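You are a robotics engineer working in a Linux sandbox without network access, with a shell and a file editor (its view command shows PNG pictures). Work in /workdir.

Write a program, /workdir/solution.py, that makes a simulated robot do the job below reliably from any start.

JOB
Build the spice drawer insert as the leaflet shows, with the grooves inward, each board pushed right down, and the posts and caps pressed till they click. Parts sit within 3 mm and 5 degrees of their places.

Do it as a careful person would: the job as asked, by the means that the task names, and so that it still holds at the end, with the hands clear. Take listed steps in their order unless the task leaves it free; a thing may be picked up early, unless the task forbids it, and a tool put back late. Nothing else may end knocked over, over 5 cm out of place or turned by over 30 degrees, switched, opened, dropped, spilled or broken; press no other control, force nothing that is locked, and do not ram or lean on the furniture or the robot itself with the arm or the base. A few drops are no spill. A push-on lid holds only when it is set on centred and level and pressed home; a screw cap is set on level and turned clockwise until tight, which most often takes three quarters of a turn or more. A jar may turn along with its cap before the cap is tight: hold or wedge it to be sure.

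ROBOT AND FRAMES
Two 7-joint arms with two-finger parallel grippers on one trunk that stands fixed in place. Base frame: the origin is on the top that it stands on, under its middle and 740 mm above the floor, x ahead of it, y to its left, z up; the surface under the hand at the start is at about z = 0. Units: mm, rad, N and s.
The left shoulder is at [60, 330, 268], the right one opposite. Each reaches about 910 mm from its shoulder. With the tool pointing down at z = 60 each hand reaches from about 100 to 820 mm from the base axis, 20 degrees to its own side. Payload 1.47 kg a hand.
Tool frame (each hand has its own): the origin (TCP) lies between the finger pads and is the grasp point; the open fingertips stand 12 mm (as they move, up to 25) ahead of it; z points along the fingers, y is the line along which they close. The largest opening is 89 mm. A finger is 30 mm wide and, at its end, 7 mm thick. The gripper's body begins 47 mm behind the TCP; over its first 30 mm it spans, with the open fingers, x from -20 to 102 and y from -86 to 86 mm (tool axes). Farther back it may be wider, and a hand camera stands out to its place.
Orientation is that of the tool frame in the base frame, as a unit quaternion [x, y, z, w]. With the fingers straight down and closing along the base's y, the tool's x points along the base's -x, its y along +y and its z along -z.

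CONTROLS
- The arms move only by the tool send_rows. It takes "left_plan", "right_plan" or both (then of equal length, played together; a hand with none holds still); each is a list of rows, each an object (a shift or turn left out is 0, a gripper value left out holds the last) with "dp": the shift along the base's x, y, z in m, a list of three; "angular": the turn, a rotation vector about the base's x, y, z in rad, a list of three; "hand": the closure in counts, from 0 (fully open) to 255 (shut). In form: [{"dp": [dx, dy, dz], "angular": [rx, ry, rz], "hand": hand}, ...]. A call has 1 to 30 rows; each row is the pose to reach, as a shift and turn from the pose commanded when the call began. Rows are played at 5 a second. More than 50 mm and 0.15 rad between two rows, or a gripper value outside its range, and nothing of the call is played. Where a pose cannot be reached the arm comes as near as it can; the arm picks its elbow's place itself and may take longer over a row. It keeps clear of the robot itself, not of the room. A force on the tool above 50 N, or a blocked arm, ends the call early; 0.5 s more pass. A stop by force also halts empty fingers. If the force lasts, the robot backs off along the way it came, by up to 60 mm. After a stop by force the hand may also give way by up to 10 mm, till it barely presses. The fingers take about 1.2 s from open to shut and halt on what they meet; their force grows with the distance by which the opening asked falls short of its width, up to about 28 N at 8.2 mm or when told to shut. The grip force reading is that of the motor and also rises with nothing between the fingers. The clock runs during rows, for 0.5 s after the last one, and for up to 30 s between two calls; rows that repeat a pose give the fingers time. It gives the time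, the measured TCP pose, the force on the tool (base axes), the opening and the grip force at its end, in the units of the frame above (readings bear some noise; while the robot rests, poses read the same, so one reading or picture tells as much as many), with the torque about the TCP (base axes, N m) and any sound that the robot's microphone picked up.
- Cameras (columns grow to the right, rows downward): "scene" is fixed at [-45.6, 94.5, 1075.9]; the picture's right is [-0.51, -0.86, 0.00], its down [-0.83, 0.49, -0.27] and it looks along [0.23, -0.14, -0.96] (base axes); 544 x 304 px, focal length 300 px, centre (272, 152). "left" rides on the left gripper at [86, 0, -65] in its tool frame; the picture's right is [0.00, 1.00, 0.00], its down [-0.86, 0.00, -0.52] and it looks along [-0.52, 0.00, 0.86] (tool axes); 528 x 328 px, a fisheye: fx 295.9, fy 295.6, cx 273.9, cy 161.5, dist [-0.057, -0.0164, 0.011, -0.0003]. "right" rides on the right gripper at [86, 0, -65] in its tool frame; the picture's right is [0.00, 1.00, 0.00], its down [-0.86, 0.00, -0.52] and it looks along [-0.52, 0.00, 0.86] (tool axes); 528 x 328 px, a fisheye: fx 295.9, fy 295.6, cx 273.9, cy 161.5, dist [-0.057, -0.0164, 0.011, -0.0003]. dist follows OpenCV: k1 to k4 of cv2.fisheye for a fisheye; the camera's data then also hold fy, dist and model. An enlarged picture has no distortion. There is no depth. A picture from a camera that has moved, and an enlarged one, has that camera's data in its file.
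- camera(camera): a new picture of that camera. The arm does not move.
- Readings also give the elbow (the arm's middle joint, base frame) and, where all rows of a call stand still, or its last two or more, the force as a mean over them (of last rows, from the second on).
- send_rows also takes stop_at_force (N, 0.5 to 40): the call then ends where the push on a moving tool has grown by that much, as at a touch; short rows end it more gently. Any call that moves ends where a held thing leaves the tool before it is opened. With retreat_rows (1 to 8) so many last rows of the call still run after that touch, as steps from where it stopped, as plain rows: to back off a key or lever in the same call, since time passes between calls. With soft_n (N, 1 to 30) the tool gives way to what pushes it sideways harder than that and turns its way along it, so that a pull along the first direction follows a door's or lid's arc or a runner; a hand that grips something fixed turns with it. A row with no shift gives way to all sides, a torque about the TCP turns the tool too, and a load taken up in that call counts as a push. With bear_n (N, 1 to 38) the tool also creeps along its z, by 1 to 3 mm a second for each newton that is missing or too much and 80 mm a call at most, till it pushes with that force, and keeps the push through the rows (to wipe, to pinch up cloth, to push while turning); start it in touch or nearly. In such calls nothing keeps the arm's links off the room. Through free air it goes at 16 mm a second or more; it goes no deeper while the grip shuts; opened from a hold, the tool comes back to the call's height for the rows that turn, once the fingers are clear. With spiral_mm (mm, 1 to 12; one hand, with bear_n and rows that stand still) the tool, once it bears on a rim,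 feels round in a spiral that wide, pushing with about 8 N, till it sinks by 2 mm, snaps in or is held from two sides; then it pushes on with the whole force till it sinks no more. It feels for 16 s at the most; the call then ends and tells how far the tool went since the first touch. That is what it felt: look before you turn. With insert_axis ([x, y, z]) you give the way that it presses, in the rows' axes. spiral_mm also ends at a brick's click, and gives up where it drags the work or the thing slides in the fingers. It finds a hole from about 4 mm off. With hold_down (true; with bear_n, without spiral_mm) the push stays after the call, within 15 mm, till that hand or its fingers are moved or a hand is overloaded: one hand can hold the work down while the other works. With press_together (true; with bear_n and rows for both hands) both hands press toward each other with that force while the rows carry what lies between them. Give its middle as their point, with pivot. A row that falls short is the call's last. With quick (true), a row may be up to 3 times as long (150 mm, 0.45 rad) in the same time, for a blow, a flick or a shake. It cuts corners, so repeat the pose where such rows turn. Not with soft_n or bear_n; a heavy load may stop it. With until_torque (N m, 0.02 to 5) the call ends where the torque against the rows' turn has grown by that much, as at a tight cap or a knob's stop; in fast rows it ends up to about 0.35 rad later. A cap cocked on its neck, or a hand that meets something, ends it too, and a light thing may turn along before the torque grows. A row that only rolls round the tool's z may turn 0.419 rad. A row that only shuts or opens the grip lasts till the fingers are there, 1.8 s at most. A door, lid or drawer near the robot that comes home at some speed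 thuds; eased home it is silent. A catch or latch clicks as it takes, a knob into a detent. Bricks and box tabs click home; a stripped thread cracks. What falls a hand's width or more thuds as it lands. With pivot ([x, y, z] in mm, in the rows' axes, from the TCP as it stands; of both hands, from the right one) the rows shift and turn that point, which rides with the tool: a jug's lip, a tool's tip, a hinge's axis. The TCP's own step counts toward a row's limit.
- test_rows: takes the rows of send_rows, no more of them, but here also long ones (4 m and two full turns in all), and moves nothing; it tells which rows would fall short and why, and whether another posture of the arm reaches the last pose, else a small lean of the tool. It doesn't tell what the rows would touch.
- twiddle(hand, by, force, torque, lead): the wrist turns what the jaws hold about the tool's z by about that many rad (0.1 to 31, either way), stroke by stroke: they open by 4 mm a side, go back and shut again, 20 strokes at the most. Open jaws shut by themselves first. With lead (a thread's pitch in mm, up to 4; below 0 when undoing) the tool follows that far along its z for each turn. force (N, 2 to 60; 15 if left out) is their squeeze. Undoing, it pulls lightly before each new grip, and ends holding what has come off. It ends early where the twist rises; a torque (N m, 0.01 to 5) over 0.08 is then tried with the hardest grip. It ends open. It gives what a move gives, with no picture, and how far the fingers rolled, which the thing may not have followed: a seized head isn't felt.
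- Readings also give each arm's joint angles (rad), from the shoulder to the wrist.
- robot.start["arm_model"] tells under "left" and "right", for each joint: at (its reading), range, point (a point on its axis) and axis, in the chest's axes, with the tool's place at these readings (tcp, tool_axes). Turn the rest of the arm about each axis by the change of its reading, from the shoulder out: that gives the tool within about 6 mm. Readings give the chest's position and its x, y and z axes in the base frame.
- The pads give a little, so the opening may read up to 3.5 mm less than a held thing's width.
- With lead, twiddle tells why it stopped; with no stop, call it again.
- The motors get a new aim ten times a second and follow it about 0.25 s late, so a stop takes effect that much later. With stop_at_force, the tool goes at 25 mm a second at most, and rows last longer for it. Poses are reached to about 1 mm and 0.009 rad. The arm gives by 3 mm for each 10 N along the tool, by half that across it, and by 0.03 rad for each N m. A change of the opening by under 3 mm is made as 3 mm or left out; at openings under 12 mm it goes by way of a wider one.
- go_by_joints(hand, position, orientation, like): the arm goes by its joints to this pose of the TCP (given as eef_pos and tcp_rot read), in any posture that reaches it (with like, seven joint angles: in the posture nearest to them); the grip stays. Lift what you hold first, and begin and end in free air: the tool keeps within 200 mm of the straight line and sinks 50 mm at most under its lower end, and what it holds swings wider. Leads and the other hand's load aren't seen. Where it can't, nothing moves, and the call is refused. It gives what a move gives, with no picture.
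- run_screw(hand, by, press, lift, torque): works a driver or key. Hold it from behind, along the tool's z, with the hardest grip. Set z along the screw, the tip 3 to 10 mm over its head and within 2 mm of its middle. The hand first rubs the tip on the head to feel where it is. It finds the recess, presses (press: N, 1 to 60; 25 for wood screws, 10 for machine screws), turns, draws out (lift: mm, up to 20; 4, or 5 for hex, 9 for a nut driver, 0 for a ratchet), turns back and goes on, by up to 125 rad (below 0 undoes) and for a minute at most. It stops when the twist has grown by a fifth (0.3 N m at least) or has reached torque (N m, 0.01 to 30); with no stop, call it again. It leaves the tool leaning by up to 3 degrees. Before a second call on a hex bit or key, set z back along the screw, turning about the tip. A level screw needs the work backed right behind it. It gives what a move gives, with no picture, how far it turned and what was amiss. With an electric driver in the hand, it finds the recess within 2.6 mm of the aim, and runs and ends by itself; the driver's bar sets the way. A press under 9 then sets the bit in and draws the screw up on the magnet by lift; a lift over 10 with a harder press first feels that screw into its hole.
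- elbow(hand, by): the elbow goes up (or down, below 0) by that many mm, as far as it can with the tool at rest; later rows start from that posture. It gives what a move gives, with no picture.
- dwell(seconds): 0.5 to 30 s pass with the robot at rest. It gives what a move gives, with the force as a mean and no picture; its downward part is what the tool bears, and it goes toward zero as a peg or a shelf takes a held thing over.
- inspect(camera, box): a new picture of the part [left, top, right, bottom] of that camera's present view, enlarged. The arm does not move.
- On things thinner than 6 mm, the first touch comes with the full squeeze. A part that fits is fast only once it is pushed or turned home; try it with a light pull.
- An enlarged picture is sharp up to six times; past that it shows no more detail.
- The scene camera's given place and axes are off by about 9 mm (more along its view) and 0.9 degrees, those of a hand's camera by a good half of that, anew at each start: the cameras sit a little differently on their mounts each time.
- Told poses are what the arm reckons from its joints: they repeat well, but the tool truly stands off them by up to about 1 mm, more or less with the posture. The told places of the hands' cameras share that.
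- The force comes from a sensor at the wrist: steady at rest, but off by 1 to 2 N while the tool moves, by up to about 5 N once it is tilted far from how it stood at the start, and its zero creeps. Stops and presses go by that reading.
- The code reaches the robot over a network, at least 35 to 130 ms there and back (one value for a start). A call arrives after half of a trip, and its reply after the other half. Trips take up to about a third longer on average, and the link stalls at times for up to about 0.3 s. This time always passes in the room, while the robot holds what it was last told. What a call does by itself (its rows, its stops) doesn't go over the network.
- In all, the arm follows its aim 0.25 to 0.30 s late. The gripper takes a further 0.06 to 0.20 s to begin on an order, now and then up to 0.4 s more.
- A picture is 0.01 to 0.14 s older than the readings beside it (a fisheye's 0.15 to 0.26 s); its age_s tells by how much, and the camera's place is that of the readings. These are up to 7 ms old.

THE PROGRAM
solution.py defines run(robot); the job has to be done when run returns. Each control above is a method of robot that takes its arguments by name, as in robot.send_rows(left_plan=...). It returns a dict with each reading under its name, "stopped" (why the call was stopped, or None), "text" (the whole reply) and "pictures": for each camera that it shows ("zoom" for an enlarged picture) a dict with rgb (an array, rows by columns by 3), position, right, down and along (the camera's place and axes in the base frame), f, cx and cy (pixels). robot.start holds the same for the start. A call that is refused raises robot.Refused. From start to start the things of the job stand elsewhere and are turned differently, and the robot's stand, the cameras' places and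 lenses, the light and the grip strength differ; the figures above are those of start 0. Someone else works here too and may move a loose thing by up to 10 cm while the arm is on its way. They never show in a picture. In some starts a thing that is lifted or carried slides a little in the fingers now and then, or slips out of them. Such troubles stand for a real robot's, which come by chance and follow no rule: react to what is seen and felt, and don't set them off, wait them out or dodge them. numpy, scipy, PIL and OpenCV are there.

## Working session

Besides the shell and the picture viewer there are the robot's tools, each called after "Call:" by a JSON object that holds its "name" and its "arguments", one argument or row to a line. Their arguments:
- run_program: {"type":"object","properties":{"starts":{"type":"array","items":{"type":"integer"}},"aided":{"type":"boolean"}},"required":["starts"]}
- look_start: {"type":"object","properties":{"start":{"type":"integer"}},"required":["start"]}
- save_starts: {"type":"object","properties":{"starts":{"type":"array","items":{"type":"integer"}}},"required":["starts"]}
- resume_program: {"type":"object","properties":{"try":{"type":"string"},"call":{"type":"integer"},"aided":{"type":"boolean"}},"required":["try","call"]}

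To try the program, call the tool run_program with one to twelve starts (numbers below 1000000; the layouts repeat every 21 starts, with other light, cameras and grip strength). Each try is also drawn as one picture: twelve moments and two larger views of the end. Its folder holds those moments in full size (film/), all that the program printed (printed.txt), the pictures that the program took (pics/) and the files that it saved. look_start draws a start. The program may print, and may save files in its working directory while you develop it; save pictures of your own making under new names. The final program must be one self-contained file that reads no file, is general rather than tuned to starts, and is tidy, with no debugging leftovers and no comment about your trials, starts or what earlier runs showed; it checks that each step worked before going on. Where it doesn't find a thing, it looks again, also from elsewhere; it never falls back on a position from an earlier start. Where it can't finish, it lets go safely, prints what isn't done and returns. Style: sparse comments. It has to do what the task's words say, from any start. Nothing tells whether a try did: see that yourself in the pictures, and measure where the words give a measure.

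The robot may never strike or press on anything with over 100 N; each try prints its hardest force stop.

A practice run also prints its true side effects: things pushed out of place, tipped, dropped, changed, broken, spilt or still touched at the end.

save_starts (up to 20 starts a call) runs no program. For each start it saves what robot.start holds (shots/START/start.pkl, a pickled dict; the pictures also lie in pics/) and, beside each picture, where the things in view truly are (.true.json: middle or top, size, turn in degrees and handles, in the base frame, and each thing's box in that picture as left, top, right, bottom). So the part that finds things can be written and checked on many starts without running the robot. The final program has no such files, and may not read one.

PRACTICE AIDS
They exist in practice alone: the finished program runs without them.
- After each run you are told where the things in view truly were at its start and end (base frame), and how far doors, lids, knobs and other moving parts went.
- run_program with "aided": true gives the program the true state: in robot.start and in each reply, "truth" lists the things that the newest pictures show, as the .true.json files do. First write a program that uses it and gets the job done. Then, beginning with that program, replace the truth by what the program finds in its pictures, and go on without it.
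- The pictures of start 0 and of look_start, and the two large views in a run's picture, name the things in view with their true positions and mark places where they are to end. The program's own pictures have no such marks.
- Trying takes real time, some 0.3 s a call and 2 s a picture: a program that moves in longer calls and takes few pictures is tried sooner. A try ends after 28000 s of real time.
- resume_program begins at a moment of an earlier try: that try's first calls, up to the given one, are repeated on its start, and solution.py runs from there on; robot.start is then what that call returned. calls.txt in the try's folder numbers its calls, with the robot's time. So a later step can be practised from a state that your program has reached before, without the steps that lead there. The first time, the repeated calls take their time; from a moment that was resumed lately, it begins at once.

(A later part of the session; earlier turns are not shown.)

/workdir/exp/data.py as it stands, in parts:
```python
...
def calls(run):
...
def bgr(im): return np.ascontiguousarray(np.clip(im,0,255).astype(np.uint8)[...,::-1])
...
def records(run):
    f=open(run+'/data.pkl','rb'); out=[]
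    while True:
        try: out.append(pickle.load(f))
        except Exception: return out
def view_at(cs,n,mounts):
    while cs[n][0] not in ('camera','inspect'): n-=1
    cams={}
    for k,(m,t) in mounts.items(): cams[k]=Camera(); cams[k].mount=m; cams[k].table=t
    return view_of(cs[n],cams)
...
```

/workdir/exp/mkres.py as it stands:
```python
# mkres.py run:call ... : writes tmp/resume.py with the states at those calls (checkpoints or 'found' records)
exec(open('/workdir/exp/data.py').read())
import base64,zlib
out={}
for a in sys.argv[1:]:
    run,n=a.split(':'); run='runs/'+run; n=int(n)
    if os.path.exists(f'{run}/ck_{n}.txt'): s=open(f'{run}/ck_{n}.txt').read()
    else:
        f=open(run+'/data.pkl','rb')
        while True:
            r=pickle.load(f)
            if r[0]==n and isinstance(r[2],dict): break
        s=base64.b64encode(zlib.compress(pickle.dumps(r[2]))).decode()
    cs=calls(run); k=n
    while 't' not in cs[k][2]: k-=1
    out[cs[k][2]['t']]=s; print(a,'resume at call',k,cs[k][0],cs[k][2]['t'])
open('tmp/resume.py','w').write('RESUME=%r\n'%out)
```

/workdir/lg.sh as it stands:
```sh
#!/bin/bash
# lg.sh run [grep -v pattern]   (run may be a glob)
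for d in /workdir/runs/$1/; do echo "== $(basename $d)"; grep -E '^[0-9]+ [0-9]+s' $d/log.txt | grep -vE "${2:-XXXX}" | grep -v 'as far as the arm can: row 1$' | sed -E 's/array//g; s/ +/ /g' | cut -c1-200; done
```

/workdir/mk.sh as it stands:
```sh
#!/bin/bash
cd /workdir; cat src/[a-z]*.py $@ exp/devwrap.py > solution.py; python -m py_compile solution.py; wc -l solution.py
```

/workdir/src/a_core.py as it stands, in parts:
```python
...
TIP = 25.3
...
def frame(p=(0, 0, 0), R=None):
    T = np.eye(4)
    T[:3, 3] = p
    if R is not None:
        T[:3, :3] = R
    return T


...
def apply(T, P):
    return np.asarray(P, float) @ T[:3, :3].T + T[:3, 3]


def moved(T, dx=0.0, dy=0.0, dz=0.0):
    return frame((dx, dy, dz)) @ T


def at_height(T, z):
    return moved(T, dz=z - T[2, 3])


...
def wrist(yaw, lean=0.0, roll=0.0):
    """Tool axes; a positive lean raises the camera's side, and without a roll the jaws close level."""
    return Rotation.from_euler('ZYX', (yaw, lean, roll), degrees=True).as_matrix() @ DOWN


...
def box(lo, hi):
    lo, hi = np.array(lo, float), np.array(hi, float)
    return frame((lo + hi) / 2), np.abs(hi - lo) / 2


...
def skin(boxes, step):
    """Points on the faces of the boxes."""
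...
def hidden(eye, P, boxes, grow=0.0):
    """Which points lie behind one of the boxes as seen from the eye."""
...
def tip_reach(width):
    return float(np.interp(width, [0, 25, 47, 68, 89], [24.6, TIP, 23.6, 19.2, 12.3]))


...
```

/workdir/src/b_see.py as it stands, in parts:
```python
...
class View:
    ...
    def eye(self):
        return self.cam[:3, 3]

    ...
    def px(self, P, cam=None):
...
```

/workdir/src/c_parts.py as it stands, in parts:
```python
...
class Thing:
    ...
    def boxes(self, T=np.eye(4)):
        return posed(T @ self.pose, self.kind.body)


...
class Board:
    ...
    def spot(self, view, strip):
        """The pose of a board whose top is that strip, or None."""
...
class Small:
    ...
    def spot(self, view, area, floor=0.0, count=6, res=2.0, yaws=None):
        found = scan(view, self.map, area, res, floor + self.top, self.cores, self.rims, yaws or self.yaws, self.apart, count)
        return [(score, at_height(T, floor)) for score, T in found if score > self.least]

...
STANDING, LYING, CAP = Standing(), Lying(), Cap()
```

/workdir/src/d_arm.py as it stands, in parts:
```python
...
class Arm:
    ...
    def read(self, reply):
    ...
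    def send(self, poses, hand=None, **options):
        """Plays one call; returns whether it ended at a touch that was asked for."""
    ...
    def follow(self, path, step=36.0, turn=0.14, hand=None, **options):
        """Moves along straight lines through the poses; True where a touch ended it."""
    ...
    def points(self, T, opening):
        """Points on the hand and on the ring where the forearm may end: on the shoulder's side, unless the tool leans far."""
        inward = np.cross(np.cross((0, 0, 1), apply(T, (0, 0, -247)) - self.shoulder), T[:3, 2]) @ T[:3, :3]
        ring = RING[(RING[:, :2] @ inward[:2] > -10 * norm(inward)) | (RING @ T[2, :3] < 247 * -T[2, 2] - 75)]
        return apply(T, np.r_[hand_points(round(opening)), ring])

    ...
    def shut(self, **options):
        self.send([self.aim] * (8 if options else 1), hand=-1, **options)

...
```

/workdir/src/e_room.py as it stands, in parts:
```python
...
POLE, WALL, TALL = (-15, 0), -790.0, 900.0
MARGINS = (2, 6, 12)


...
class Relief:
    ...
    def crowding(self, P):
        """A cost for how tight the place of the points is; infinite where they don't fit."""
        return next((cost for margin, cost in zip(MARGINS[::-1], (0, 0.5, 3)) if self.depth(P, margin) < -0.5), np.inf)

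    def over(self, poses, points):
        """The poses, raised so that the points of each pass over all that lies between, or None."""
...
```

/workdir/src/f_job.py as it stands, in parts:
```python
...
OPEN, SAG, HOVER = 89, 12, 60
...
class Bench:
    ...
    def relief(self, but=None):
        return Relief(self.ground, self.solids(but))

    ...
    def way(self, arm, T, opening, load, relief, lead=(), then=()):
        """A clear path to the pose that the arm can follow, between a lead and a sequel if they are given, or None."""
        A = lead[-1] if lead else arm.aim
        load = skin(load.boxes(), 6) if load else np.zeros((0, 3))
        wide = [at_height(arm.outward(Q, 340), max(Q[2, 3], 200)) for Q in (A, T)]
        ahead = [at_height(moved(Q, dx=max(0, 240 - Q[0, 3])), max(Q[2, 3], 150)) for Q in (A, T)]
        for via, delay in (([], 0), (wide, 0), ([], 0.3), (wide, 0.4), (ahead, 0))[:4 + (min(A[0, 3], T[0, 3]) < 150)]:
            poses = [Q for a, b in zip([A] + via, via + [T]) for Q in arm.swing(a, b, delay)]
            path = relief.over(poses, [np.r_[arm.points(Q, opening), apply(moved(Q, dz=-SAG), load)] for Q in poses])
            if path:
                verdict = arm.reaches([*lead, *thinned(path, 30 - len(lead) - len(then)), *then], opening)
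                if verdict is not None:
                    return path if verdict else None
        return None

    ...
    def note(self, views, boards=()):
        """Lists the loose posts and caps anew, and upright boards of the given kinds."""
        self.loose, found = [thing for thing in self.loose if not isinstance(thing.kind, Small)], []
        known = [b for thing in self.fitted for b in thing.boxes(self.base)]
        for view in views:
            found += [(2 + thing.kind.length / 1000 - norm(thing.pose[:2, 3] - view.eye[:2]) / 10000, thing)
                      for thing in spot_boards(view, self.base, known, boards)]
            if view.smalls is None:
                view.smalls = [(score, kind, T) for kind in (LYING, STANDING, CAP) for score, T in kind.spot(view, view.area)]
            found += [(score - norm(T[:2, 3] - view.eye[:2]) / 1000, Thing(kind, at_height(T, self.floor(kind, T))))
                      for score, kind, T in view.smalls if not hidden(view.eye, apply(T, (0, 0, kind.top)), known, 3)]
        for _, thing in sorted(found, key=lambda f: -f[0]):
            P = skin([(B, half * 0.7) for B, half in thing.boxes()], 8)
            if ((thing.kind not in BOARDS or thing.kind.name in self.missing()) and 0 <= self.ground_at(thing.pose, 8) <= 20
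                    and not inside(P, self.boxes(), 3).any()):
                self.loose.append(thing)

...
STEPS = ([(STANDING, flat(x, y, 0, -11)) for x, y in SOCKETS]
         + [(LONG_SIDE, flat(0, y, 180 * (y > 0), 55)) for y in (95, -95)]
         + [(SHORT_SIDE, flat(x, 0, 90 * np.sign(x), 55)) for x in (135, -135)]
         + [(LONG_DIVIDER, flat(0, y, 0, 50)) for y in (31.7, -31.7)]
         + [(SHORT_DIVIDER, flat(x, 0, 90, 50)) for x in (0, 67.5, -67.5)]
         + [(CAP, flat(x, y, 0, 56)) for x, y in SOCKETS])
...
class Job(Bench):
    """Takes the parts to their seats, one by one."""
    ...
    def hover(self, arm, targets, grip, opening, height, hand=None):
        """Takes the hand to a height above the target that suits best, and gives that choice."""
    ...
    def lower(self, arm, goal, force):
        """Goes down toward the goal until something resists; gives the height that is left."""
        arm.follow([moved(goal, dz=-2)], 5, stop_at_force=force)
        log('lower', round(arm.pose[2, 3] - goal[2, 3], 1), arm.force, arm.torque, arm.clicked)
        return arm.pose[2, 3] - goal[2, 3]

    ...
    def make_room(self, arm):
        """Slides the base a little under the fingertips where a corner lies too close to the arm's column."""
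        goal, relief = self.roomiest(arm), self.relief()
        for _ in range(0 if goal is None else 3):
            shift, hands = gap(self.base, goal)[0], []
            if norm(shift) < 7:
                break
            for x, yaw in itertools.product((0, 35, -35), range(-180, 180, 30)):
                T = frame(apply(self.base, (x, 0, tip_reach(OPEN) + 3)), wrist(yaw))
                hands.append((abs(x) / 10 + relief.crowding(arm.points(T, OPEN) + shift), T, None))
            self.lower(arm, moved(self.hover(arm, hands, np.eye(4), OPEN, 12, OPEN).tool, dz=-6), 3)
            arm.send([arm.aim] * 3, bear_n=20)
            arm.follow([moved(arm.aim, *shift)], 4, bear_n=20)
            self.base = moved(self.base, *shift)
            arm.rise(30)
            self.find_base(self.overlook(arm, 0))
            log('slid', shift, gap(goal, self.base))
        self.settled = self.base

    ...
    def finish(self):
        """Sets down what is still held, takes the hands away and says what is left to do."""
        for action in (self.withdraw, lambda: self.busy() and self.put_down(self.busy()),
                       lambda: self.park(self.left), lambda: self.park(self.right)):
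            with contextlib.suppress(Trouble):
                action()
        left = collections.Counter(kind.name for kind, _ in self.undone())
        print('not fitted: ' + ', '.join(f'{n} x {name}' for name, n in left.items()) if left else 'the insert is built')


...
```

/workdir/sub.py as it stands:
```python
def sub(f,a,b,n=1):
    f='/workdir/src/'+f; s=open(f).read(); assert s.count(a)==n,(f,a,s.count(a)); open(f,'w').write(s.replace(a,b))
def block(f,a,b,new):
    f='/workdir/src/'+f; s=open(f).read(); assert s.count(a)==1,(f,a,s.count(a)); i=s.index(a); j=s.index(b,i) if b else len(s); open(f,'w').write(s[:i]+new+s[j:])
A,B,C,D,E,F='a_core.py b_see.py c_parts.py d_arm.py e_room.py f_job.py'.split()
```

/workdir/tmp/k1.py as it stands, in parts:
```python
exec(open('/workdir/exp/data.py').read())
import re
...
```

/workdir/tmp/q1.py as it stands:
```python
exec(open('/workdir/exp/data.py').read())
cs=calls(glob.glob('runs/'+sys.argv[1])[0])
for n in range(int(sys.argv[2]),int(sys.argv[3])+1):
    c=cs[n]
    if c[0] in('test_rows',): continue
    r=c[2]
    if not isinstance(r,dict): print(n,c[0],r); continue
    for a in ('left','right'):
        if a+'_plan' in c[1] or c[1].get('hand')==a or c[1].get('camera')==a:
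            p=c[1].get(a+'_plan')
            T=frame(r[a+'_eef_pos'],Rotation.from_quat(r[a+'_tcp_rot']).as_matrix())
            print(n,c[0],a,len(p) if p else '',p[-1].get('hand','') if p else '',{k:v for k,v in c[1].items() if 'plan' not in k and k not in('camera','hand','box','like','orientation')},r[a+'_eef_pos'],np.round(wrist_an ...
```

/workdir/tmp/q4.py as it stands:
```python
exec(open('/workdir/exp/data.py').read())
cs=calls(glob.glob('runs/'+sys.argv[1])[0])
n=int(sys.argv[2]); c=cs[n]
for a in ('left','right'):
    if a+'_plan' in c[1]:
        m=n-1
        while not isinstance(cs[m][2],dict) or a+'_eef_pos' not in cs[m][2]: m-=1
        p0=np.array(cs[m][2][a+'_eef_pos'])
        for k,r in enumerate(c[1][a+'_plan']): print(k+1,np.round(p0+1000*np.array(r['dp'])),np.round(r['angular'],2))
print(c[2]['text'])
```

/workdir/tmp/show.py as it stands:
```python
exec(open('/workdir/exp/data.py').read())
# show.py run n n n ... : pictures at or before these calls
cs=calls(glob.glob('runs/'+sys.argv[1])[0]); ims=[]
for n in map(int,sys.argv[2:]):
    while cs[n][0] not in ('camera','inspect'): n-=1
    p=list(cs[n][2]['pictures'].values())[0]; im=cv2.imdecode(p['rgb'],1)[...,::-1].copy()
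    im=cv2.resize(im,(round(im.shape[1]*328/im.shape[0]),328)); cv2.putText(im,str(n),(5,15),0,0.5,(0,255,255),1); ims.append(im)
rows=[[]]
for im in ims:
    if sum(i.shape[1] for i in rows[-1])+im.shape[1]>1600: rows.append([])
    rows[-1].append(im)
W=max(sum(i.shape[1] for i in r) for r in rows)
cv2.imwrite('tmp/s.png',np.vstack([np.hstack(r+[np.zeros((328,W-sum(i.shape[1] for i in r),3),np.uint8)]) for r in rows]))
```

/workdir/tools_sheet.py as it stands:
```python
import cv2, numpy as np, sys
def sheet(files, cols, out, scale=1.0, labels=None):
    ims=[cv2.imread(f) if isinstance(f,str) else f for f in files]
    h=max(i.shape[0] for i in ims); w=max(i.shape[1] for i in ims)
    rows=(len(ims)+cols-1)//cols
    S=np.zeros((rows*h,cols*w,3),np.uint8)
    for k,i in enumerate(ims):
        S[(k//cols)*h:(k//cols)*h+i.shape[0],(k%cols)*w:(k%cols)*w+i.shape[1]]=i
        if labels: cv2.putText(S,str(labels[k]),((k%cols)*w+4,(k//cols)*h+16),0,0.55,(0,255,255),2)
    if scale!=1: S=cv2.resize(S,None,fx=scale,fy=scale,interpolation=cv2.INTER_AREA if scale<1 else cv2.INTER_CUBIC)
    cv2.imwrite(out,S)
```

```bash
cd /workdir && ./lg.sh 049_start44 | grep -E "plan|SETBACK|grip|examine" | awk '$1>150 && $1<560' | cut -c1-140; python tmp/q1.py 049_start44 199 206 | cut -c1-220;  python tmp/q1.py 049_start44 306 313 | cut -c1-220; python tmp/q1.py 049_start44 456 463 | cut -c1-220; python tmp/show.py 049_start44 198 199 305 408 455
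```

```text
157 218s plan right post 0 [2.5 0.5 0. ] [ 325. -161.] [-127. -30. -0.] [173. -30. -0.]
162 221s examine post 1 (([1.49, 1.31, 1.23]), -0.2)
167 228s grip post 22 22.1 [ 0.08 -0.14 0.08] [-2. 1.4 0.8]
191 257s plan left post 0 [1.5 0.5 0.7] [535. 85.] [130. -22. 0.] [143. 68. -0.]
196 263s examine post 1 (([ 0.52, -1.2 , 0. ]), 0.5)
203 273s grip post 22 22.1 [-0.19 -0.32 -0.22] [ 0.3 -1.2 -0.6]
204 274s SETBACK a post slipped out of the fingers
239 314s plan right post 0 [0. 4.3 0.4] [447. 268.] [-20. -30. -0.] [142. 60. 0.]
246 340s examine post 1 (([ 1.66, -0.05, 0. ]), 0.6)
251 348s grip post 22 0.0 [ 0.16 -0.26 0.34] [0.1 0.6 0.6]
251 348s SETBACK the fingers did not close on a post
295 420s plan left post 0 [4.5 0.6 0.8] [535. 84.] [130. -22. 0.] [172. 68. -0.]
300 426s examine post 1 (([-0.52, -0.48, 0. ]), -0.6)
307 435s grip post 22 22.1 [-0.03 0.03 0.02] [-0.2 -0.9 -0.3]
311 437s SETBACK a post slipped out of the fingers
344 476s plan right post 0 [3. 2.5 0.4] [388. 278.] [ -0. -30. -0.] [142. 60. -0.]
350 499s examine post 1 (([ 3.22, -0.59, 0. ]), -1.8)
355 507s grip post 22 22.1 [0.23 0.66 0.02] [0.2 0.4 0. ]
369 524s plan right post 0 [0. 0.5 0. ] [ 320. -167.] [172. -0. -0.] [172. -0. -0.]
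375 532s examine post 1 (([-0.57, -0.66, -0.37]), 0.1)
380 539s grip post 22 22.1 [ 0.1 0.03 -0.26] [-0.5 0.6 0.3]
401 562s plan left post 0 [1.5 3.3 0.7] [539. 80.] [130. -22. 0.] [142. 68. -0.]
406 568s examine post 1 (([ 2.18, -1.59, 0. ]), -1.7)
413 578s grip post 22 22.1 [ 0.25 -0.22 0.39] [ 0. -0.9 -0.4]
414 579s SETBACK a post slipped out of the fingers
450 635s plan left post 0 [ 1.5 0.5 20. ] [535. 85.] [130. -0. -0.] [112. -0. -0.]
455 641s examine post 1 (([ 0.75, -0.68, 0. ]), -2.6)
460 649s grip post 22 22.1 [-0.01 -0.1 -0.28] [ 0.3 0.4 -0.3]
461 651s SETBACK a post slipped out of the fingers
495 692s plan right post 0 [ 1. 1.5 20. ] [545. 87.] [-70. -0. -0.] [-158. -0. -0.]
501 714s examine post 1 (([3.07, 0.64, 0. ]), -4.0)
506 722s grip post 22 22.1 [-0.04 -0.14 0.16] [-0.8 0.6 0.4]
517 738s plan left post 0 [3.5 1.1 0. ] [ 307. -172.] [ 22. -30. -0.] [112. 60. -0.]
523 747s examine post 1 (([-0.09, -0.2 , 0. ]), -0.6)
530 758s grip post 22 22.1 [-0.21 0.43 -0.1 ] [-1. 1.1 -0.8]
551 787s plan right post 0 [0. 0.5 0.1] [ 313. -216.] [-158. -0. -0.] [-98. -0. -0.]
556 792s examine post 1 (([1.56, 0.84, 0.6 ]), 0.4)
200 send_rows left 6  {} [535.2, 82.6, 90.4] [130. -22.   0.] F [0.0, -1.2, -0.6] T [0.2, 0.02, -0.04] w 42.3  []
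201 send_rows left 1  {} [535.3, 83.3, 72.7] [130. -22.  -0.] F [0.1, -1.3, -0.6] T [0.21, 0.03, -0.04] w 42.3  []
202 send_rows left 9  {'stop_at_force': 6} [535.3, 82.8, 30.0] [130. -22.   0.] F [0.3, -1.3, -0.6] T [0.22, 0.05, -0.03] w 42.3  []
203 send_rows left 1 255 {} [535.4, 82.8, 30.2] [130. -22.   0.] F [0.3, -1.2, -0.6] T [0.19, 0.03, -0.02] w 22.1  []
204 send_rows left 4  {} [535.4, 83.1, 60.2] [130. -22.  -0.] F [-0.1, -1.2, -0.7] T [0.21, 0.01, -0.05] w 0.0 stopped in row 4 (left hand): the held thing left the tool; the comman []
205 send_rows left 1 225 {} [535.4, 83.2, 60.3] [130. -22.  -0.] F [0.0, -1.2, -0.8] T [0.23, 0.03, -0.05] w 10.9  []
206 send_rows left 7  {} [535.5, 82.8, 150.8] [130. -22.  -0.] F [0.1, -1.1, -0.8] T [0.19, 0.04, -0.04] w 10.9  []
306 send_rows left 9  {'stop_at_force': 6} [534.7, 83.3, 30.1] [130. -22.   0.] F [0.2, -1.1, -0.9] T [0.2, 0.06, -0.01] w 41.7  []
307 send_rows left 1 255 {} [534.6, 83.1, 30.4] [130. -22.  -0.] F [-0.2, -0.9, -0.3] T [0.23, 0.05, -0.04] w 22.1  []
308 send_rows left 4  {} [534.5, 83.4, 60.4] [130. -22.  -0.] F [0.2, -0.9, -0.9] T [0.17, 0.05, -0.02] w 15.1  []
311 send_rows left 15  {} [534.5, 83.4, 60.5] [130. -22.  -0.] F [0.0, -1.1, -0.8] T [0.2, 0.02, -0.04] w 0.0 stopped in row 1 (left hand): the held thing left the tool; the comman []
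312 send_rows left 1 225 {} [534.6, 83.4, 60.3] [130. -22.  -0.] F [0.1, -0.9, -1.0] T [0.18, 0.05, -0.02] w 10.9  []
313 send_rows left 7  {} [534.4, 83.0, 150.1] [130. -22.  -0.] F [0.2, -0.8, -0.9] T [0.17, 0.05, -0.01] w 10.9  []
457 send_rows left 1 134 {} [519.8, 103.3, 104.3] [130.  10.   0.] F [0.2, 0.9, -0.1] T [-0.13, 0.03, -0.01] w 42.3  []
458 send_rows left 2  {} [536.2, 84.8, 68.6] [127.   0.  -0.] F [0.5, 0.4, -0.3] T [-0.03, 0.08, 0.0] w 42.3  []
459 send_rows left 9  {'stop_at_force': 6} [535.6, 84.4, 25.9] [127.   0.  -0.] F [0.1, 0.3, -0.3] T [-0.03, 0.01, 0.01] w 42.3  []
460 send_rows left 1 255 {} [535.7, 84.3, 26.0] [127.   0.  -0.] F [0.3, 0.4, -0.3] T [-0.04, 0.03, 0.01] w 22.1  []
461 send_rows left 4  {} [535.6, 84.3, 55.9] [127.   0.  -0.] F [0.3, 0.3, -0.5] T [-0.04, 0.05, 0.01] w 0.0 stopped in row 4 (left hand): the held thing left the tool; the comman []
462 send_rows left 1 225 {} [535.6, 84.2, 55.9] [127.   0.  -0.] F [0.2, 0.3, -0.3] T [-0.03, 0.04, 0.01] w 10.9  []
463 send_rows left 7  {} [535.9, 84.7, 146.1] [127.   0.  -0.] F [0.3, 0.5, -0.4] T [-0.06, 0.05, 0.01] w 10.9  []
```

View /workdir/tmp/s.png

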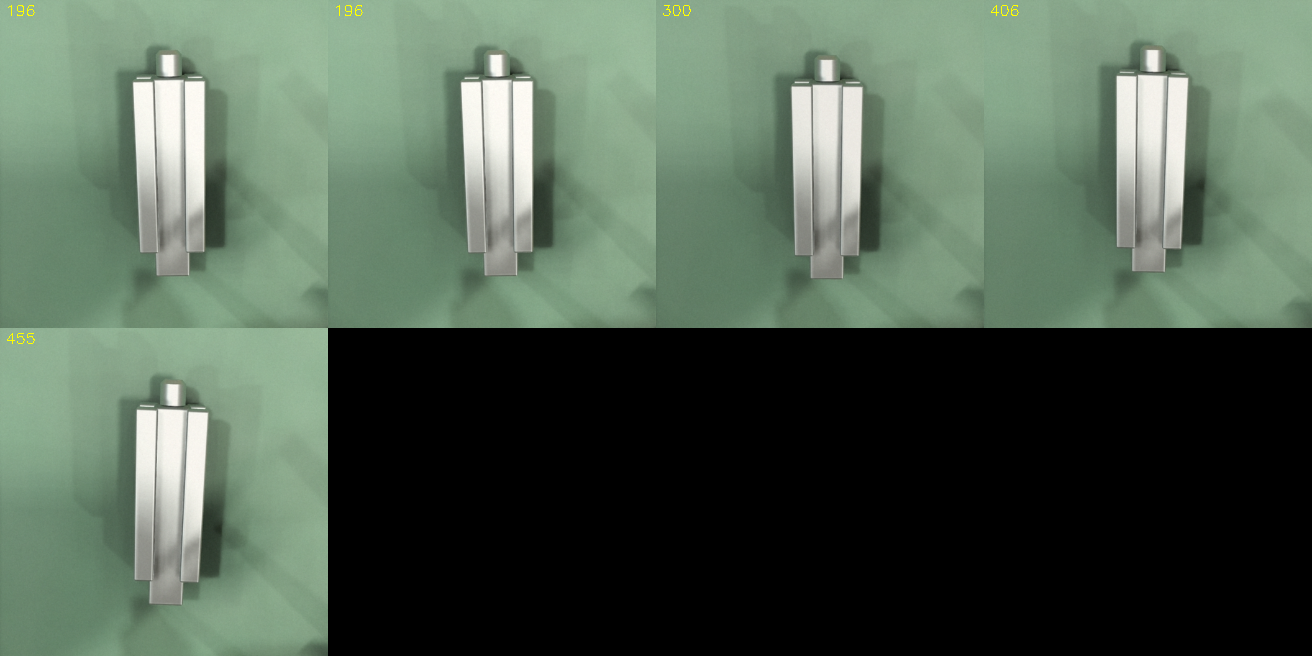

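```bash
cd /workdir && cp -r src old/src_049 && cat > tmp/k2.py <<'E'
exec(open('/workdir/exp/data.py').read())
run='runs/049_start44'; cs=calls(run); R=records(run); m=R[-1][3]
ims=[]
for n in list(range(1112,1276))+list(range(2480,2697)):
    if cs[n][0]!='camera': continue
    v=view_at(cs,n,m)
    for kind in (CAP,LYING,STANDING):
        for s,T in kind.spot(v,v.area):
            if T[0,3]<140 and abs(T[1,3])<200:
                print(n,kind.name,round(s,2),T[:3,3],'eye',v.eye,'pole',hidden(v.eye,apply(T,(0,0,kind.top)),[box((-45,-30,0),(15,30,900))]))
                im=bgr(v.rgb); cv2.circle(im,tuple(v.px(apply(T,(0,0,kind.top))).astype(int)),12,(0,0,255),1); cv2.putText(im,str(n),(5,15),0,0.5,(0,255,255),1); ims.append(im)
ims=ims[:6]+[0*ims[0]]*(6-len(ims))
cv2.imwrite('tmp/s.png',np.vstack([np.hstack(ims[:3]),np.hstack(ims[3:6])]))
E
timeout 500 python tmp/k2.py
```

```text
1265 cap 0.53 [ 25.18 -20.64   0.  ] eye [177.18 199.36 313.29] pole False
1269 cap 0.57 [68.   28.58  0.  ] eye [ 58.2    0.58 316.55] pole False
1274 post 0.6 [-18.08  42.08   0.  ] eye [171.92  64.08 316.26] pole False
2518 cap 0.55 [ -5.86 -15.18   0.  ] eye [ 186.14 -105.18  315.42] pole True
2675 cap 0.58 [ 11.08 -51.98   0.  ] eye [187.08 178.02 313.49] pole False
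2679 post 0.61 [-11.18  43.15   0.  ] eye [158.82  45.15 315.46] pole False
2689 cap 0.62 [108.    52.76   0.  ] eye [ -45.27 -185.24  314.44] pole False
2689 cap 0.54 [56.   52.76  0.  ] eye [ -45.27 -185.24  314.44] pole False
2689 cap 0.52 [-86.    42.76   0.  ] eye [ -45.27 -185.24  314.44] pole False
```

View /workdir/tmp/s.png

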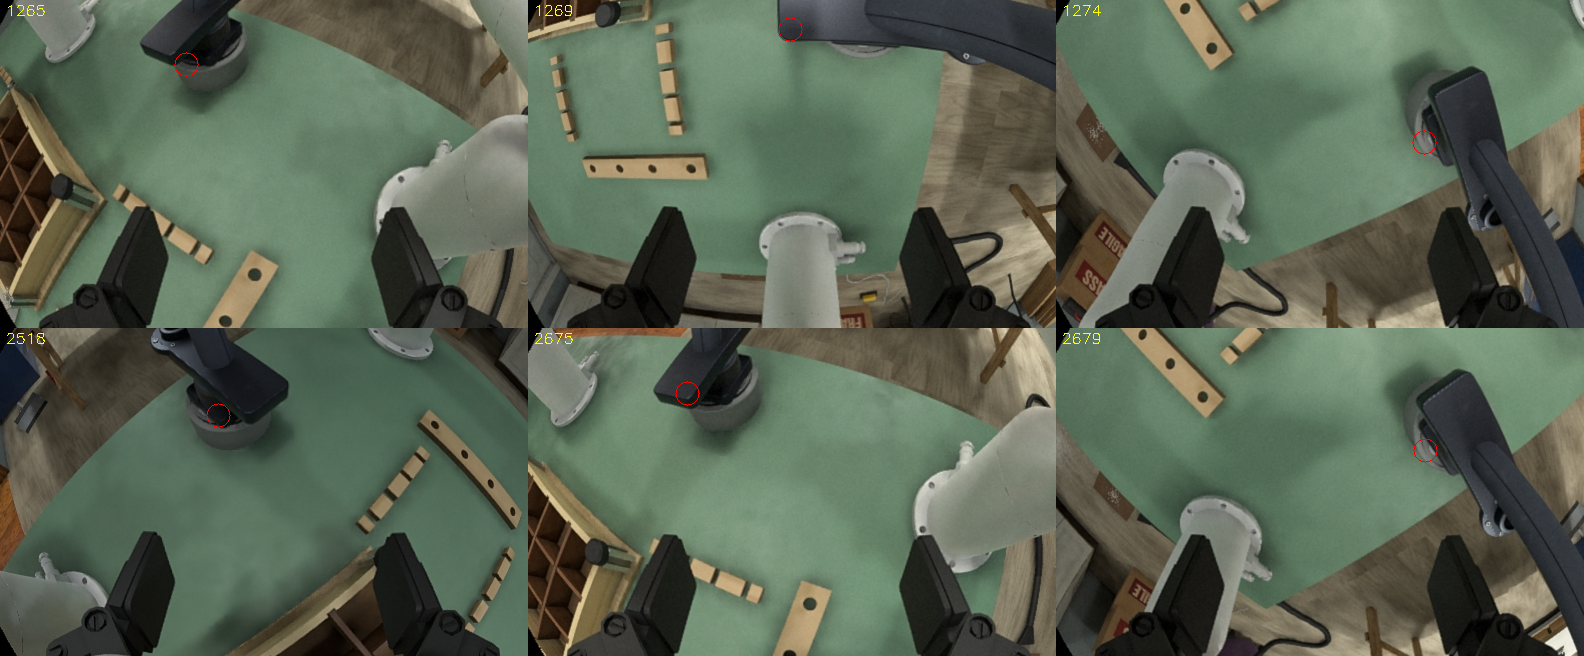

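```bash
cd /workdir && cat > tmp/ed51.py <<'E'
from sub import *
sub(E,'''MARGINS = (2, 6, 12)
''','''NECK = [box((-55, -40, 0), (25, 40, 85)), box((-60, -35, 85), (74, 35, 115)), box((-160, -25, 100), (0, 25, 900))]
MARGINS = (2, 6, 12)
''')
sub(F,'''if not hidden(view.eye, apply(T, (0, 0, kind.top)), known, 3)]''','''if not hidden(view.eye, apply(T, (0, 0, kind.top)), known + NECK, 3)]''')
sub(F,'''        A = lead[-1] if lead else arm.aim
        load = skin(load.boxes(), 6) if load else np.zeros((0, 3))
''','''        """A clear path to the pose that the arm can follow, between a lead and a sequel if they are given, or None.

        A cap, which would roll away if it fell far, stays as low as it can.
        """
        A, low = lead[-1] if lead else arm.aim, load and load.kind is CAP
        load = skin(load.boxes(), 6) if load else np.zeros((0, 3))
''')
sub(F,'''        """A clear path to the pose that the arm can follow, between a lead and a sequel if they are given, or None."""
''','')
sub(F,'''            path = relief.over(poses,''','''            if low and not via:
                poses[:-1] = [at_height(Q, min(Q[2, 3], A[2, 3])) for Q in poses[:-1]]
            path = relief.over(poses,''')
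sub(F,'''            arm.send([arm.aim] * 3, bear_n=20)
            arm.follow([moved(arm.aim, *shift)], 4, bear_n=20)
''','''            with contextlib.suppress(Trouble):
                arm.send([arm.aim] * 3, bear_n=20)
                arm.follow([moved(arm.aim, *shift)], 3, bear_n=20, soft_n=20)
''')
E
python tmp/ed51.py; cat rs.sh exp/x_posts.py; cat > exp/x_room.py <<'E'

def _only_room(self):
    self.make_room(self.right); raise SystemExit
_bb=Job.finish
def _st(self):
    self.make_room(self.right); self.fitted=[Thing(k,T) for k,T in STEPS]
Job.step=_st
Job.finish=lambda self: None
E
./rs.sh exp/x_room.py 049_start50:84
```

```text
#!/bin/bash
# rs.sh extra.py|- run:call ... : build a solution that resumes at those checkpoints
cd /workdir; x=$1; shift; [ $x = - ] && x=; python exp/mkres.py $@ && ./mk.sh $x tmp/resume.py


# ---- harness: stop after the posts
_undone=Job.undone
Job.undone=lambda job: [] if len(job.fitted)==4 and not job.fitted[-1].doubt else _undone(job)
049_start50:84 resume at call 83 dwell 103.0
2252 solution.py
```

Call:
{"name": "resume_program", "arguments": {
  "try": "049_start50",
  "call": 83,
  "aided": true
}}

```text
start 50: the program ran to its end; ended at 145 s after 39 calls; force stops 1, the hardest at 50 N; side effects: none; picture: runs/050_start50/film.png
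truly, at the start (base frame, mm): insert base middle [250.0, -188.0, 6.0], turned -93.0 degrees; long side middle [310.0, 55.0, 28.0], turned 0.0 degrees; short side middle [275.0, -380.0, 28.0], turned 0.0 degrees; long divider middle [310.0, 125.0, 25.0], turned 0.0 degrees; long side middle [310.0, 20.0, 28.0], turned 0.0 degrees; short side middle [275.0, -415.0, 28.0], turned -180.0 degrees; long divider middle [310.0, 90.0, 25.0], turned 0.0 degrees; short divider middle [275.0, -450.0, 25.0], turned 0.0 degrees; short divider middle [275.0, -485.0, 25.0], turned 0.0 degrees; short divider middle [275.0, -520.0, 25.0], turned 0.0 degrees; corner post middle [200.0, 190.0, 39.0], turned -90.0 degrees; post cap middle [237.0, -642.0, 8.0], turned -116.0 degrees; corner post middle [219.0, 272.0, 11.0], turned -13.0 degrees; post cap middle [361.0, -646.0, 8.0], turned 80.0 degrees; corner post middle [322.0, 245.0, 11.0], turned -6.0 degrees; post cap middle [404.0, -567.0, 8.0], turned -125.0 degrees
truly, at the end (base frame, mm): insert base middle [275.0, -156.0, 6.0], turned -96.0 degrees; long side middle [310.0, 55.0, 28.0], turned 0.0 degrees; short side middle [275.0, -380.0, 28.0], turned 0.0 degrees; long divider middle [310.0, 125.0, 25.0], turned 0.0 degrees; long side middle [310.0, 20.0, 28.0], turned 0.0 degrees; short side middle [275.0, -415.0, 28.0], turned -180.0 degrees; long divider middle [310.0, 90.0, 25.0], turned 0.0 degrees; short divider middle [275.0, -450.0, 25.0], turned 0.0 degrees; short divider middle [275.0, -485.0, 25.0], turned 0.0 degrees; short divider middle [275.0, -520.0, 25.0], turned 0.0 degrees; corner post middle [200.0, 190.0, 39.0], turned -90.0 degrees; post cap middle [237.0, -642.0, 8.0], turned -116.0 degrees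; corner post middle [219.0, 272.0, 11.0], turned -13.0 degrees; post cap middle [361.0, -646.0, 8.0], turned 80.0 degrees; corner post middle [322.0, 245.0, 11.0], turned -6.0 degrees; post cap middle [404.0, -567.0, 8.0], turned -125.0 degrees
```

```bash
cd /workdir && ./lg.sh 050_start50; python tmp/q1.py 050_start50 85 95 | cut -c1-250; ./lg.sh 050_start50 >/dev/null; python tmp/q4.py 050_start50 90 | tail -32
```

```text
== 050_start50
84 0s STEP 0 post
84 0s room 89
88 107s lower 3.4 [ 0.3 -0.2 0.1] [0.03 0.04 0. ] False
90 112s STOP stopped in row 12 (right hand): the force on the tool passed its limit at 50 N (the readings are from after the stop); the commanded pose is now the measured one
103 124s base [-12.51 9.01 0. ] -1.2 [1.0, 1.0, 1.0, 1.0]
103 124s slid [28. 28. 0.] (([-12.51, 9.01, 0. ]), ([ 0. , 0. , -0.02]))
107 129s lower 3.5 [-0.7 0.1 2. ] [-0.06 0. -0.05] False
110 133s STOP stopped in row 3 (right hand): the held thing left the tool; the commanded pose is now the measured one
123 145s base [-3.18 4.26 0. ] -1.6 [1.0, 1.0, 1.0, 1.0]
123 145s slid [12.51 -9.01 0. ] (([-3.18, 4.26, 0. ]), ([ 0. , 0. , -0.05]))
123 145s real 45 s, cpu 4 s
87 send_rows right 9 0 {} [250.0, -189.2, 38.6] [-150.   -0.    0.] F [0.3, 0.0, 0.1] T [0.0, 0.04, 0.0] w 88.8  []
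88 send_rows right 4  {'stop_at_force': 3} [250.3, -188.3, 24.1] [-150.   -0.   -0.] F [0.3, -0.2, 0.1] T [0.03, 0.04, 0.0] w 88.8 stopped in row 4 (right hand): the force on the tool changed by as muc []
89 send_rows right 3  {'bear_n': 20} [250.4, -188.2, 23.9] [-150.   -0.   -0.] F [-5.4, -4.8, 18.6] T [-0.04, 0.15, 0.02] w 89.2  []
90 send_rows right 14  {'bear_n': 20, 'soft_n': 20} [271.0, -167.7, 22.6] [-150.   -0.    0.] F [0.2, -0.5, 3.4] T [0.02, 0.08, 0.01] w 89.5 stopped in row 12 (right hand): the force on the tool passed its limit []
91 send_rows right 3  {} [270.7, -167.9, 51.7] [-150.   -0.   -0.] F [0.2, -0.3, -0.3] T [0.03, 0.03, -0.01] w 88.8  []
93 send_rows right 9 0 {} [269.6, -206.7, 256.7] [-100.   24.    0.] F [0.1, 0.2, -0.2] T [-0.02, 0.03, 0.01] w 88.8  []
95 camera right   {} [269.7, -206.5, 256.4] [-100.   24.    0.] F [0.0, 0.2, -0.3] T [-0.03, 0.02, 0.01] w 88.8  []
6 [ 262. -176.   24.] [0. 0. 0.]
7 [ 264. -174.   24.] [0. 0. 0.]
8 [ 266. -172.   24.] [0. 0. 0.]
9 [ 268. -170.   24.] [0. 0. 0.]
10 [ 270. -168.   24.] [0. 0. 0.]
11 [ 272. -166.   24.] [0. 0. 0.]
12 [ 274. -164.   24.] [0. 0. 0.]
13 [ 276. -162.   24.] [0. 0. 0.]
14 [ 278. -160.   24.] [0. 0. 0.]
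t: 111.5
left_eef_pos: [289.5, 509.6, 329.8]
left_tcp_rot: [0.906, -0.424, 0.0, 0.001]
left_ft_force: [0.3, 0.0, 0.2]
left_wrist_torque: [0.0, 0.04, 0.0]
left_grip_width: 88.8
left_grip_force: 0.1
left_joint angles: [-0.014, -0.733, -0.438, 2.3, -0.286, 1.529, -1.215]
left_elbow: [-100.9, 350.0, 518.0]
right_eef_pos: [271.0, -167.7, 22.6]
right_tcp_rot: [0.967, 0.256, 0.0, 0.001]
right_ft_force: [0.2, -0.5, 3.4]
right_wrist_torque: [0.02, 0.08, 0.01]
right_grip_width: 89.5
right_grip_force: 0.4
right_joint angles: [0.122, -0.201, 0.632, 2.96, 0.335, 0.365, -0.087]
right_elbow: [39.0, -301.0, 564.0]
right joints allow a turn about the tool's z of: [2.618, -3.142]
chest position: [0.1, -0.0, 268.0]
chest axes: [[1.0, 0.0, 0.0], [0.0, 1.0, 0.0], [0.0, 0.0, 1.0]]
head pan, tilt: [-0.194, 1.054]
stops so far: 1, the hardest at 50 N
stopped in row 12 (right hand): the force on the tool passed its limit at 50 N (the readings are from after the stop); the commanded pose is now the measured one
```

```bash
cd /workdir && cat > tmp/ed52.py <<'E'
from sub import *
sub(F,'''                T = frame(apply(self.base, (x, 0, tip_reach(OPEN) + 3)), wrist(yaw))
                hands.append((abs(x) / 10 + relief.crowding(arm.points(T, OPEN) + shift), T, None))
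            self.lower(arm, moved(self.hover(arm, hands, np.eye(4), OPEN, 12, OPEN).tool, dz=-6), 3)
''','''                T = frame(apply(self.base, (x, 0, TIP + 3)), wrist(yaw))
                hands.append((abs(x) / 10 + relief.crowding(arm.points(T, 0) + shift), T, None))
            T = self.hover(arm, hands, np.eye(4), 0, 12, 0).tool
            arm.shut()
            self.lower(arm, moved(T, dz=-6), 3)
''')
sub(F,'3, bear_n=20, soft_n=20)','3, bear_n=20)')
sub(F,'''under the fingertips where''','''under the shut fingertips where''')
E
python tmp/ed52.py; for s in 44 49 57 58; do ls runs/049_start$s | grep ck_ | sort -t_ -k2 -n | head -1; done; ./rs.sh exp/x_room.py 049_start50:84 049_start44:81 049_start49:88 049_start57:84 049_start58:82
```

```text
ck_81.txt
ck_88.txt
ck_84.txt
ck_82.txt
049_start50:84 resume at call 83 dwell 103.0
049_start44:81 resume at call 80 dwell 101.4
049_start49:88 resume at call 87 dwell 111.0
049_start57:84 resume at call 83 dwell 102.9
049_start58:82 resume at call 81 dwell 107.8
2254 solution.py
```

```bash
cd /workdir && ./rs.sh exp/x_room.py 049_start50:84 049_start44:81 049_start49:88 049_start58:82
```

```text
049_start50:84 resume at call 83 dwell 103.0
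049_start44:81 resume at call 80 dwell 101.4
049_start49:88 resume at call 87 dwell 111.0
049_start58:82 resume at call 81 dwell 107.8
2254 solution.py
```

Call:
{"name": "resume_program", "arguments": {
  "try": "049_start50",
  "call": 83
}}

```text
start 50: the program ran to its end; ended at 146 s after 40 calls; force stops 1, the hardest at 61 N; side effects: none; picture: runs/051_start50/film.png
truly, at the start (base frame, mm): insert base middle [250.0, -188.0, 6.0], turned -93.0 degrees; long side middle [310.0, 55.0, 28.0], turned 0.0 degrees; short side middle [275.0, -380.0, 28.0], turned 0.0 degrees; long divider middle [310.0, 125.0, 25.0], turned 0.0 degrees; long side middle [310.0, 20.0, 28.0], turned 0.0 degrees; short side middle [275.0, -415.0, 28.0], turned -180.0 degrees; long divider middle [310.0, 90.0, 25.0], turned 0.0 degrees; short divider middle [275.0, -450.0, 25.0], turned 0.0 degrees; short divider middle [275.0, -485.0, 25.0], turned 0.0 degrees; short divider middle [275.0, -520.0, 25.0], turned 0.0 degrees; corner post middle [200.0, 190.0, 39.0], turned -90.0 degrees; post cap middle [237.0, -642.0, 8.0], turned -116.0 degrees; corner post middle [219.0, 272.0, 11.0], turned -13.0 degrees; post cap middle [361.0, -646.0, 8.0], turned 80.0 degrees; corner post middle [322.0, 245.0, 11.0], turned -6.0 degrees; post cap middle [404.0, -567.0, 8.0], turned -125.0 degrees
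truly, at the end (base frame, mm): insert base middle [283.0, -155.0, 6.0], turned -88.0 degrees; long side middle [310.0, 55.0, 28.0], turned 0.0 degrees; short side middle [275.0, -380.0, 28.0], turned 0.0 degrees; long divider middle [310.0, 125.0, 25.0], turned 0.0 degrees; long side middle [310.0, 20.0, 28.0], turned 0.0 degrees; short side middle [275.0, -415.0, 28.0], turned -180.0 degrees; long divider middle [310.0, 90.0, 25.0], turned 0.0 degrees; short divider middle [275.0, -450.0, 25.0], turned 0.0 degrees; short divider middle [275.0, -485.0, 25.0], turned 0.0 degrees; short divider middle [275.0, -520.0, 25.0], turned 0.0 degrees; corner post middle [200.0, 190.0, 39.0], turned -90.0 degrees; post cap middle [237.0, -642.0, 8.0], turned -116.0 degrees; corner post middle [219.0, 272.0, 11.0], turned -13.0 degrees; post cap middle [361.0, -646.0, 8.0], turned 80.0 degrees; corner post middle [322.0, 245.0, 11.0], turned -6.0 degrees; post cap middle [404.0, -567.0, 8.0], turned -125.0 degrees
```

Call:
{"name": "resume_program", "arguments": {
  "try": "049_start44",
  "call": 80
}}

```text
start 44: the program ran to its end; ended at 126 s after 20 calls; force stops 0; side effects: none; picture: runs/052_start44/film.png
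truly, at the start (base frame, mm): insert base middle [277.0, -169.0, 6.0], turned -99.0 degrees; long side middle [310.0, 55.0, 28.0], turned 0.0 degrees; short side middle [275.0, -380.0, 28.0], turned 0.0 degrees; long divider middle [310.0, 125.0, 25.0], turned 0.0 degrees; long side middle [310.0, 20.0, 28.0], turned 0.0 degrees; short side middle [275.0, -415.0, 28.0], turned -180.0 degrees; long divider middle [310.0, 90.0, 25.0], turned 0.0 degrees; short divider middle [275.0, -450.0, 25.0], turned 0.0 degrees; short divider middle [275.0, -485.0, 25.0], turned 0.0 degrees; short divider middle [275.0, -520.0, 25.0], turned 0.0 degrees; corner post middle [200.0, 190.0, 39.0], turned -90.0 degrees; post cap middle [103.0, -533.0, 8.0], turned 144.0 degrees; corner post middle [229.0, 276.0, 11.0], turned 129.0 degrees; post cap middle [172.0, -586.0, 8.0], turned 84.0 degrees; corner post middle [460.0, 263.0, 11.0], turned -34.0 degrees; post cap middle [463.0, -539.0, 8.0], turned 101.0 degrees
truly, at the end (base frame, mm): insert base middle [321.0, -167.0, 6.0], turned -97.0 degrees; long side middle [310.0, 55.0, 28.0], turned 0.0 degrees; short side middle [275.0, -380.0, 28.0], turned 0.0 degrees; long divider middle [310.0, 125.0, 25.0], turned 0.0 degrees; long side middle [310.0, 20.0, 28.0], turned 0.0 degrees; short side middle [275.0, -415.0, 28.0], turned -180.0 degrees; long divider middle [310.0, 90.0, 25.0], turned 0.0 degrees; short divider middle [275.0, -450.0, 25.0], turned 0.0 degrees; short divider middle [275.0, -485.0, 25.0], turned 0.0 degrees; short divider middle [275.0, -520.0, 25.0], turned 0.0 degrees; corner post middle [200.0, 190.0, 39.0], turned -90.0 degrees; corner post middle [229.0, 276.0, 11.0], turned 129.0 degrees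; post cap middle [172.0, -586.0, 8.0], turned 84.0 degrees; corner post middle [460.0, 263.0, 11.0], turned -34.0 degrees; post cap middle [463.0, -539.0, 8.0], turned 101.0 degrees; corner post middle [528.0, 93.0, 11.0], turned 116.0 degrees
```

Call:
{"name": "resume_program", "arguments": {
  "try": "049_start58",
  "call": 81
}}

```text
start 58: the program ran to its end; ended at 132 s after 20 calls; force stops 0; side effects: none; picture: runs/053_start58/film.png
truly, at the start (base frame, mm): insert base middle [292.0, -201.0, 6.0], turned -4.0 degrees; long side middle [310.0, 55.0, 28.0], turned 0.0 degrees; short side middle [275.0, -380.0, 28.0], turned 0.0 degrees; long divider middle [310.0, 125.0, 25.0], turned 0.0 degrees; long side middle [310.0, 20.0, 28.0], turned 0.0 degrees; short side middle [275.0, -415.0, 28.0], turned -180.0 degrees; long divider middle [310.0, 90.0, 25.0], turned 0.0 degrees; short divider middle [275.0, -450.0, 25.0], turned 0.0 degrees; short divider middle [275.0, -485.0, 25.0], turned 0.0 degrees; short divider middle [275.0, -520.0, 25.0], turned 0.0 degrees; corner post middle [67.0, 184.0, 11.0], turned -57.0 degrees; corner post middle [345.0, 335.0, 11.0], turned -111.0 degrees; post cap middle [205.0, -592.0, 8.0], turned -76.0 degrees; corner post middle [395.0, 243.0, 11.0], turned 160.0 degrees; post cap middle [193.0, -641.0, 8.0], turned 64.0 degrees; corner post middle [380.0, 190.0, 39.0], turned -90.0 degrees
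truly, at the end (base frame, mm): insert base middle [307.0, -162.0, 6.0], turned -8.0 degrees; long side middle [310.0, 55.0, 28.0], turned 0.0 degrees; short side middle [275.0, -380.0, 28.0], turned 0.0 degrees; long divider middle [310.0, 125.0, 25.0], turned 0.0 degrees; long side middle [310.0, 20.0, 28.0], turned 0.0 degrees; short side middle [275.0, -415.0, 28.0], turned -180.0 degrees; long divider middle [310.0, 90.0, 25.0], turned 0.0 degrees; short divider middle [275.0, -450.0, 25.0], turned 0.0 degrees; short divider middle [275.0, -485.0, 25.0], turned 0.0 degrees; short divider middle [275.0, -520.0, 25.0], turned 0.0 degrees; corner post middle [67.0, 184.0, 11.0], turned -57.0 degrees; post cap middle [117.0, -628.0, 8.0], turned -162.0 degrees; corner post middle [345.0, 335.0, 11.0], turned -111.0 degrees; post cap middle [205.0, -592.0, 8.0], turned -76.0 degrees; corner post middle [395.0, 243.0, 11.0], turned 160.0 degrees; post cap middle [193.0, -641.0, 8.0], turned 64.0 degrees
```

```bash
cd /workdir && ./lg.sh "05[1-3]*"; for r in runs/05[1-3]*; do python tmp/q1.py $(basename $r) 86 93 | grep bear_n | cut -c1-200; done
```

```text
== 051_start50
84 0s STEP 0 post
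84 0s room 89
89 108s lower 2.9 [0.3 0. 0.6] [-0.01 0.02 0. ] False
91 112s STOP stopped in row 11 (right hand): the force on the tool passed its limit at 61 N (the readings are from after the stop); the commanded pose is now the measured one
104 124s base [-8.97 14.43 0. ] 3.3 [1.0, 1.0, 1.0, 1.0]
104 124s slid [28. 28. 0.] (([-8.97, 14.43, 0. ]), ([0. , 0. , 0.06]))
109 131s lower 2.5 [ 0.3 -0.1 0.2] [0.01 0.03 0. ] False
124 146s base [4.07 5.01 0. ] 2.0 [1.0, 1.0, 1.0, 1.0]
124 146s slid [ 8.97 -14.43 0. ] (([4.07, 5.01, 0. ]), ([0. , 0. , 0.09]))
124 146s real 49 s, cpu 4 s
== 052_start44
81 0s STEP 0 post
81 0s room 110
86 107s lower 2.1 [0. 0.1 0.2] [-0.03 0. 0.01] False
101 125s base [0.47 2.07 0. ] 1.9 [1.0, 1.0, 1.0, 1.0]
101 125s slid [44. 0. 0.] (([0.47, 2.07, 0. ]), ([0. , 0. , 0.03]))
101 125s real 28 s, cpu 2 s
== 053_start58
82 0s STEP 0 post
82 0s room 101
87 113s lower 4.6 [-0.2 0.4 -0.1] [-0.06 -0.02 -0.01] False
102 131s base [ 3.23 -0.87 0. ] -3.2 [1.0, 1.0, 1.0, 1.0]
102 131s slid [12. 40. 0.] (([ 3.23, -0.87, 0. ]), ([ 0. , 0. , -0.06]))
102 131s real 26 s, cpu 2 s
90 send_rows right 3  {'bear_n': 20} [250.9, -188.5, 36.1] [-150.   -0.   -0.] F [-7.3, -5.4, 21.5] T [-0.07, 0.07, 0.0] w 0.0  []
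91 send_rows right 14  {'bear_n': 20} [266.9, -173.2, 36.3] [-150.   -0.    0.] F [0.1, -0.1, 0.5] T [0.02, -0.03, 0.0] w 0.0 stopped in row 11 (right hand): the force on the tool passed its limit []
87 send_rows right 3  {'bear_n': 20} [277.3, -169.3, 36.2] [-150.   -0.   -0.] F [-7.9, -5.6, 21.8] T [-0.08, 0.1, 0.02] w 0.0  []
88 send_rows right 15  {'bear_n': 20} [322.9, -168.0, 36.4] [-150.   -0.   -0.] F [-3.6, -2.7, 19.5] T [-0.12, 0.2, -0.11] w 0.0  []
88 send_rows right 3  {'bear_n': 20} [294.5, -200.4, 36.7] [-150.    0.    0.] F [-7.5, -2.9, 22.4] T [-0.02, 0.03, 0.0] w 0.0  []
89 send_rows right 14  {'bear_n': 20} [309.1, -160.0, 36.8] [-150.    0.    0.] F [-2.1, -3.7, 20.1] T [-0.11, 0.06, 0.09] w 0.0  []
```

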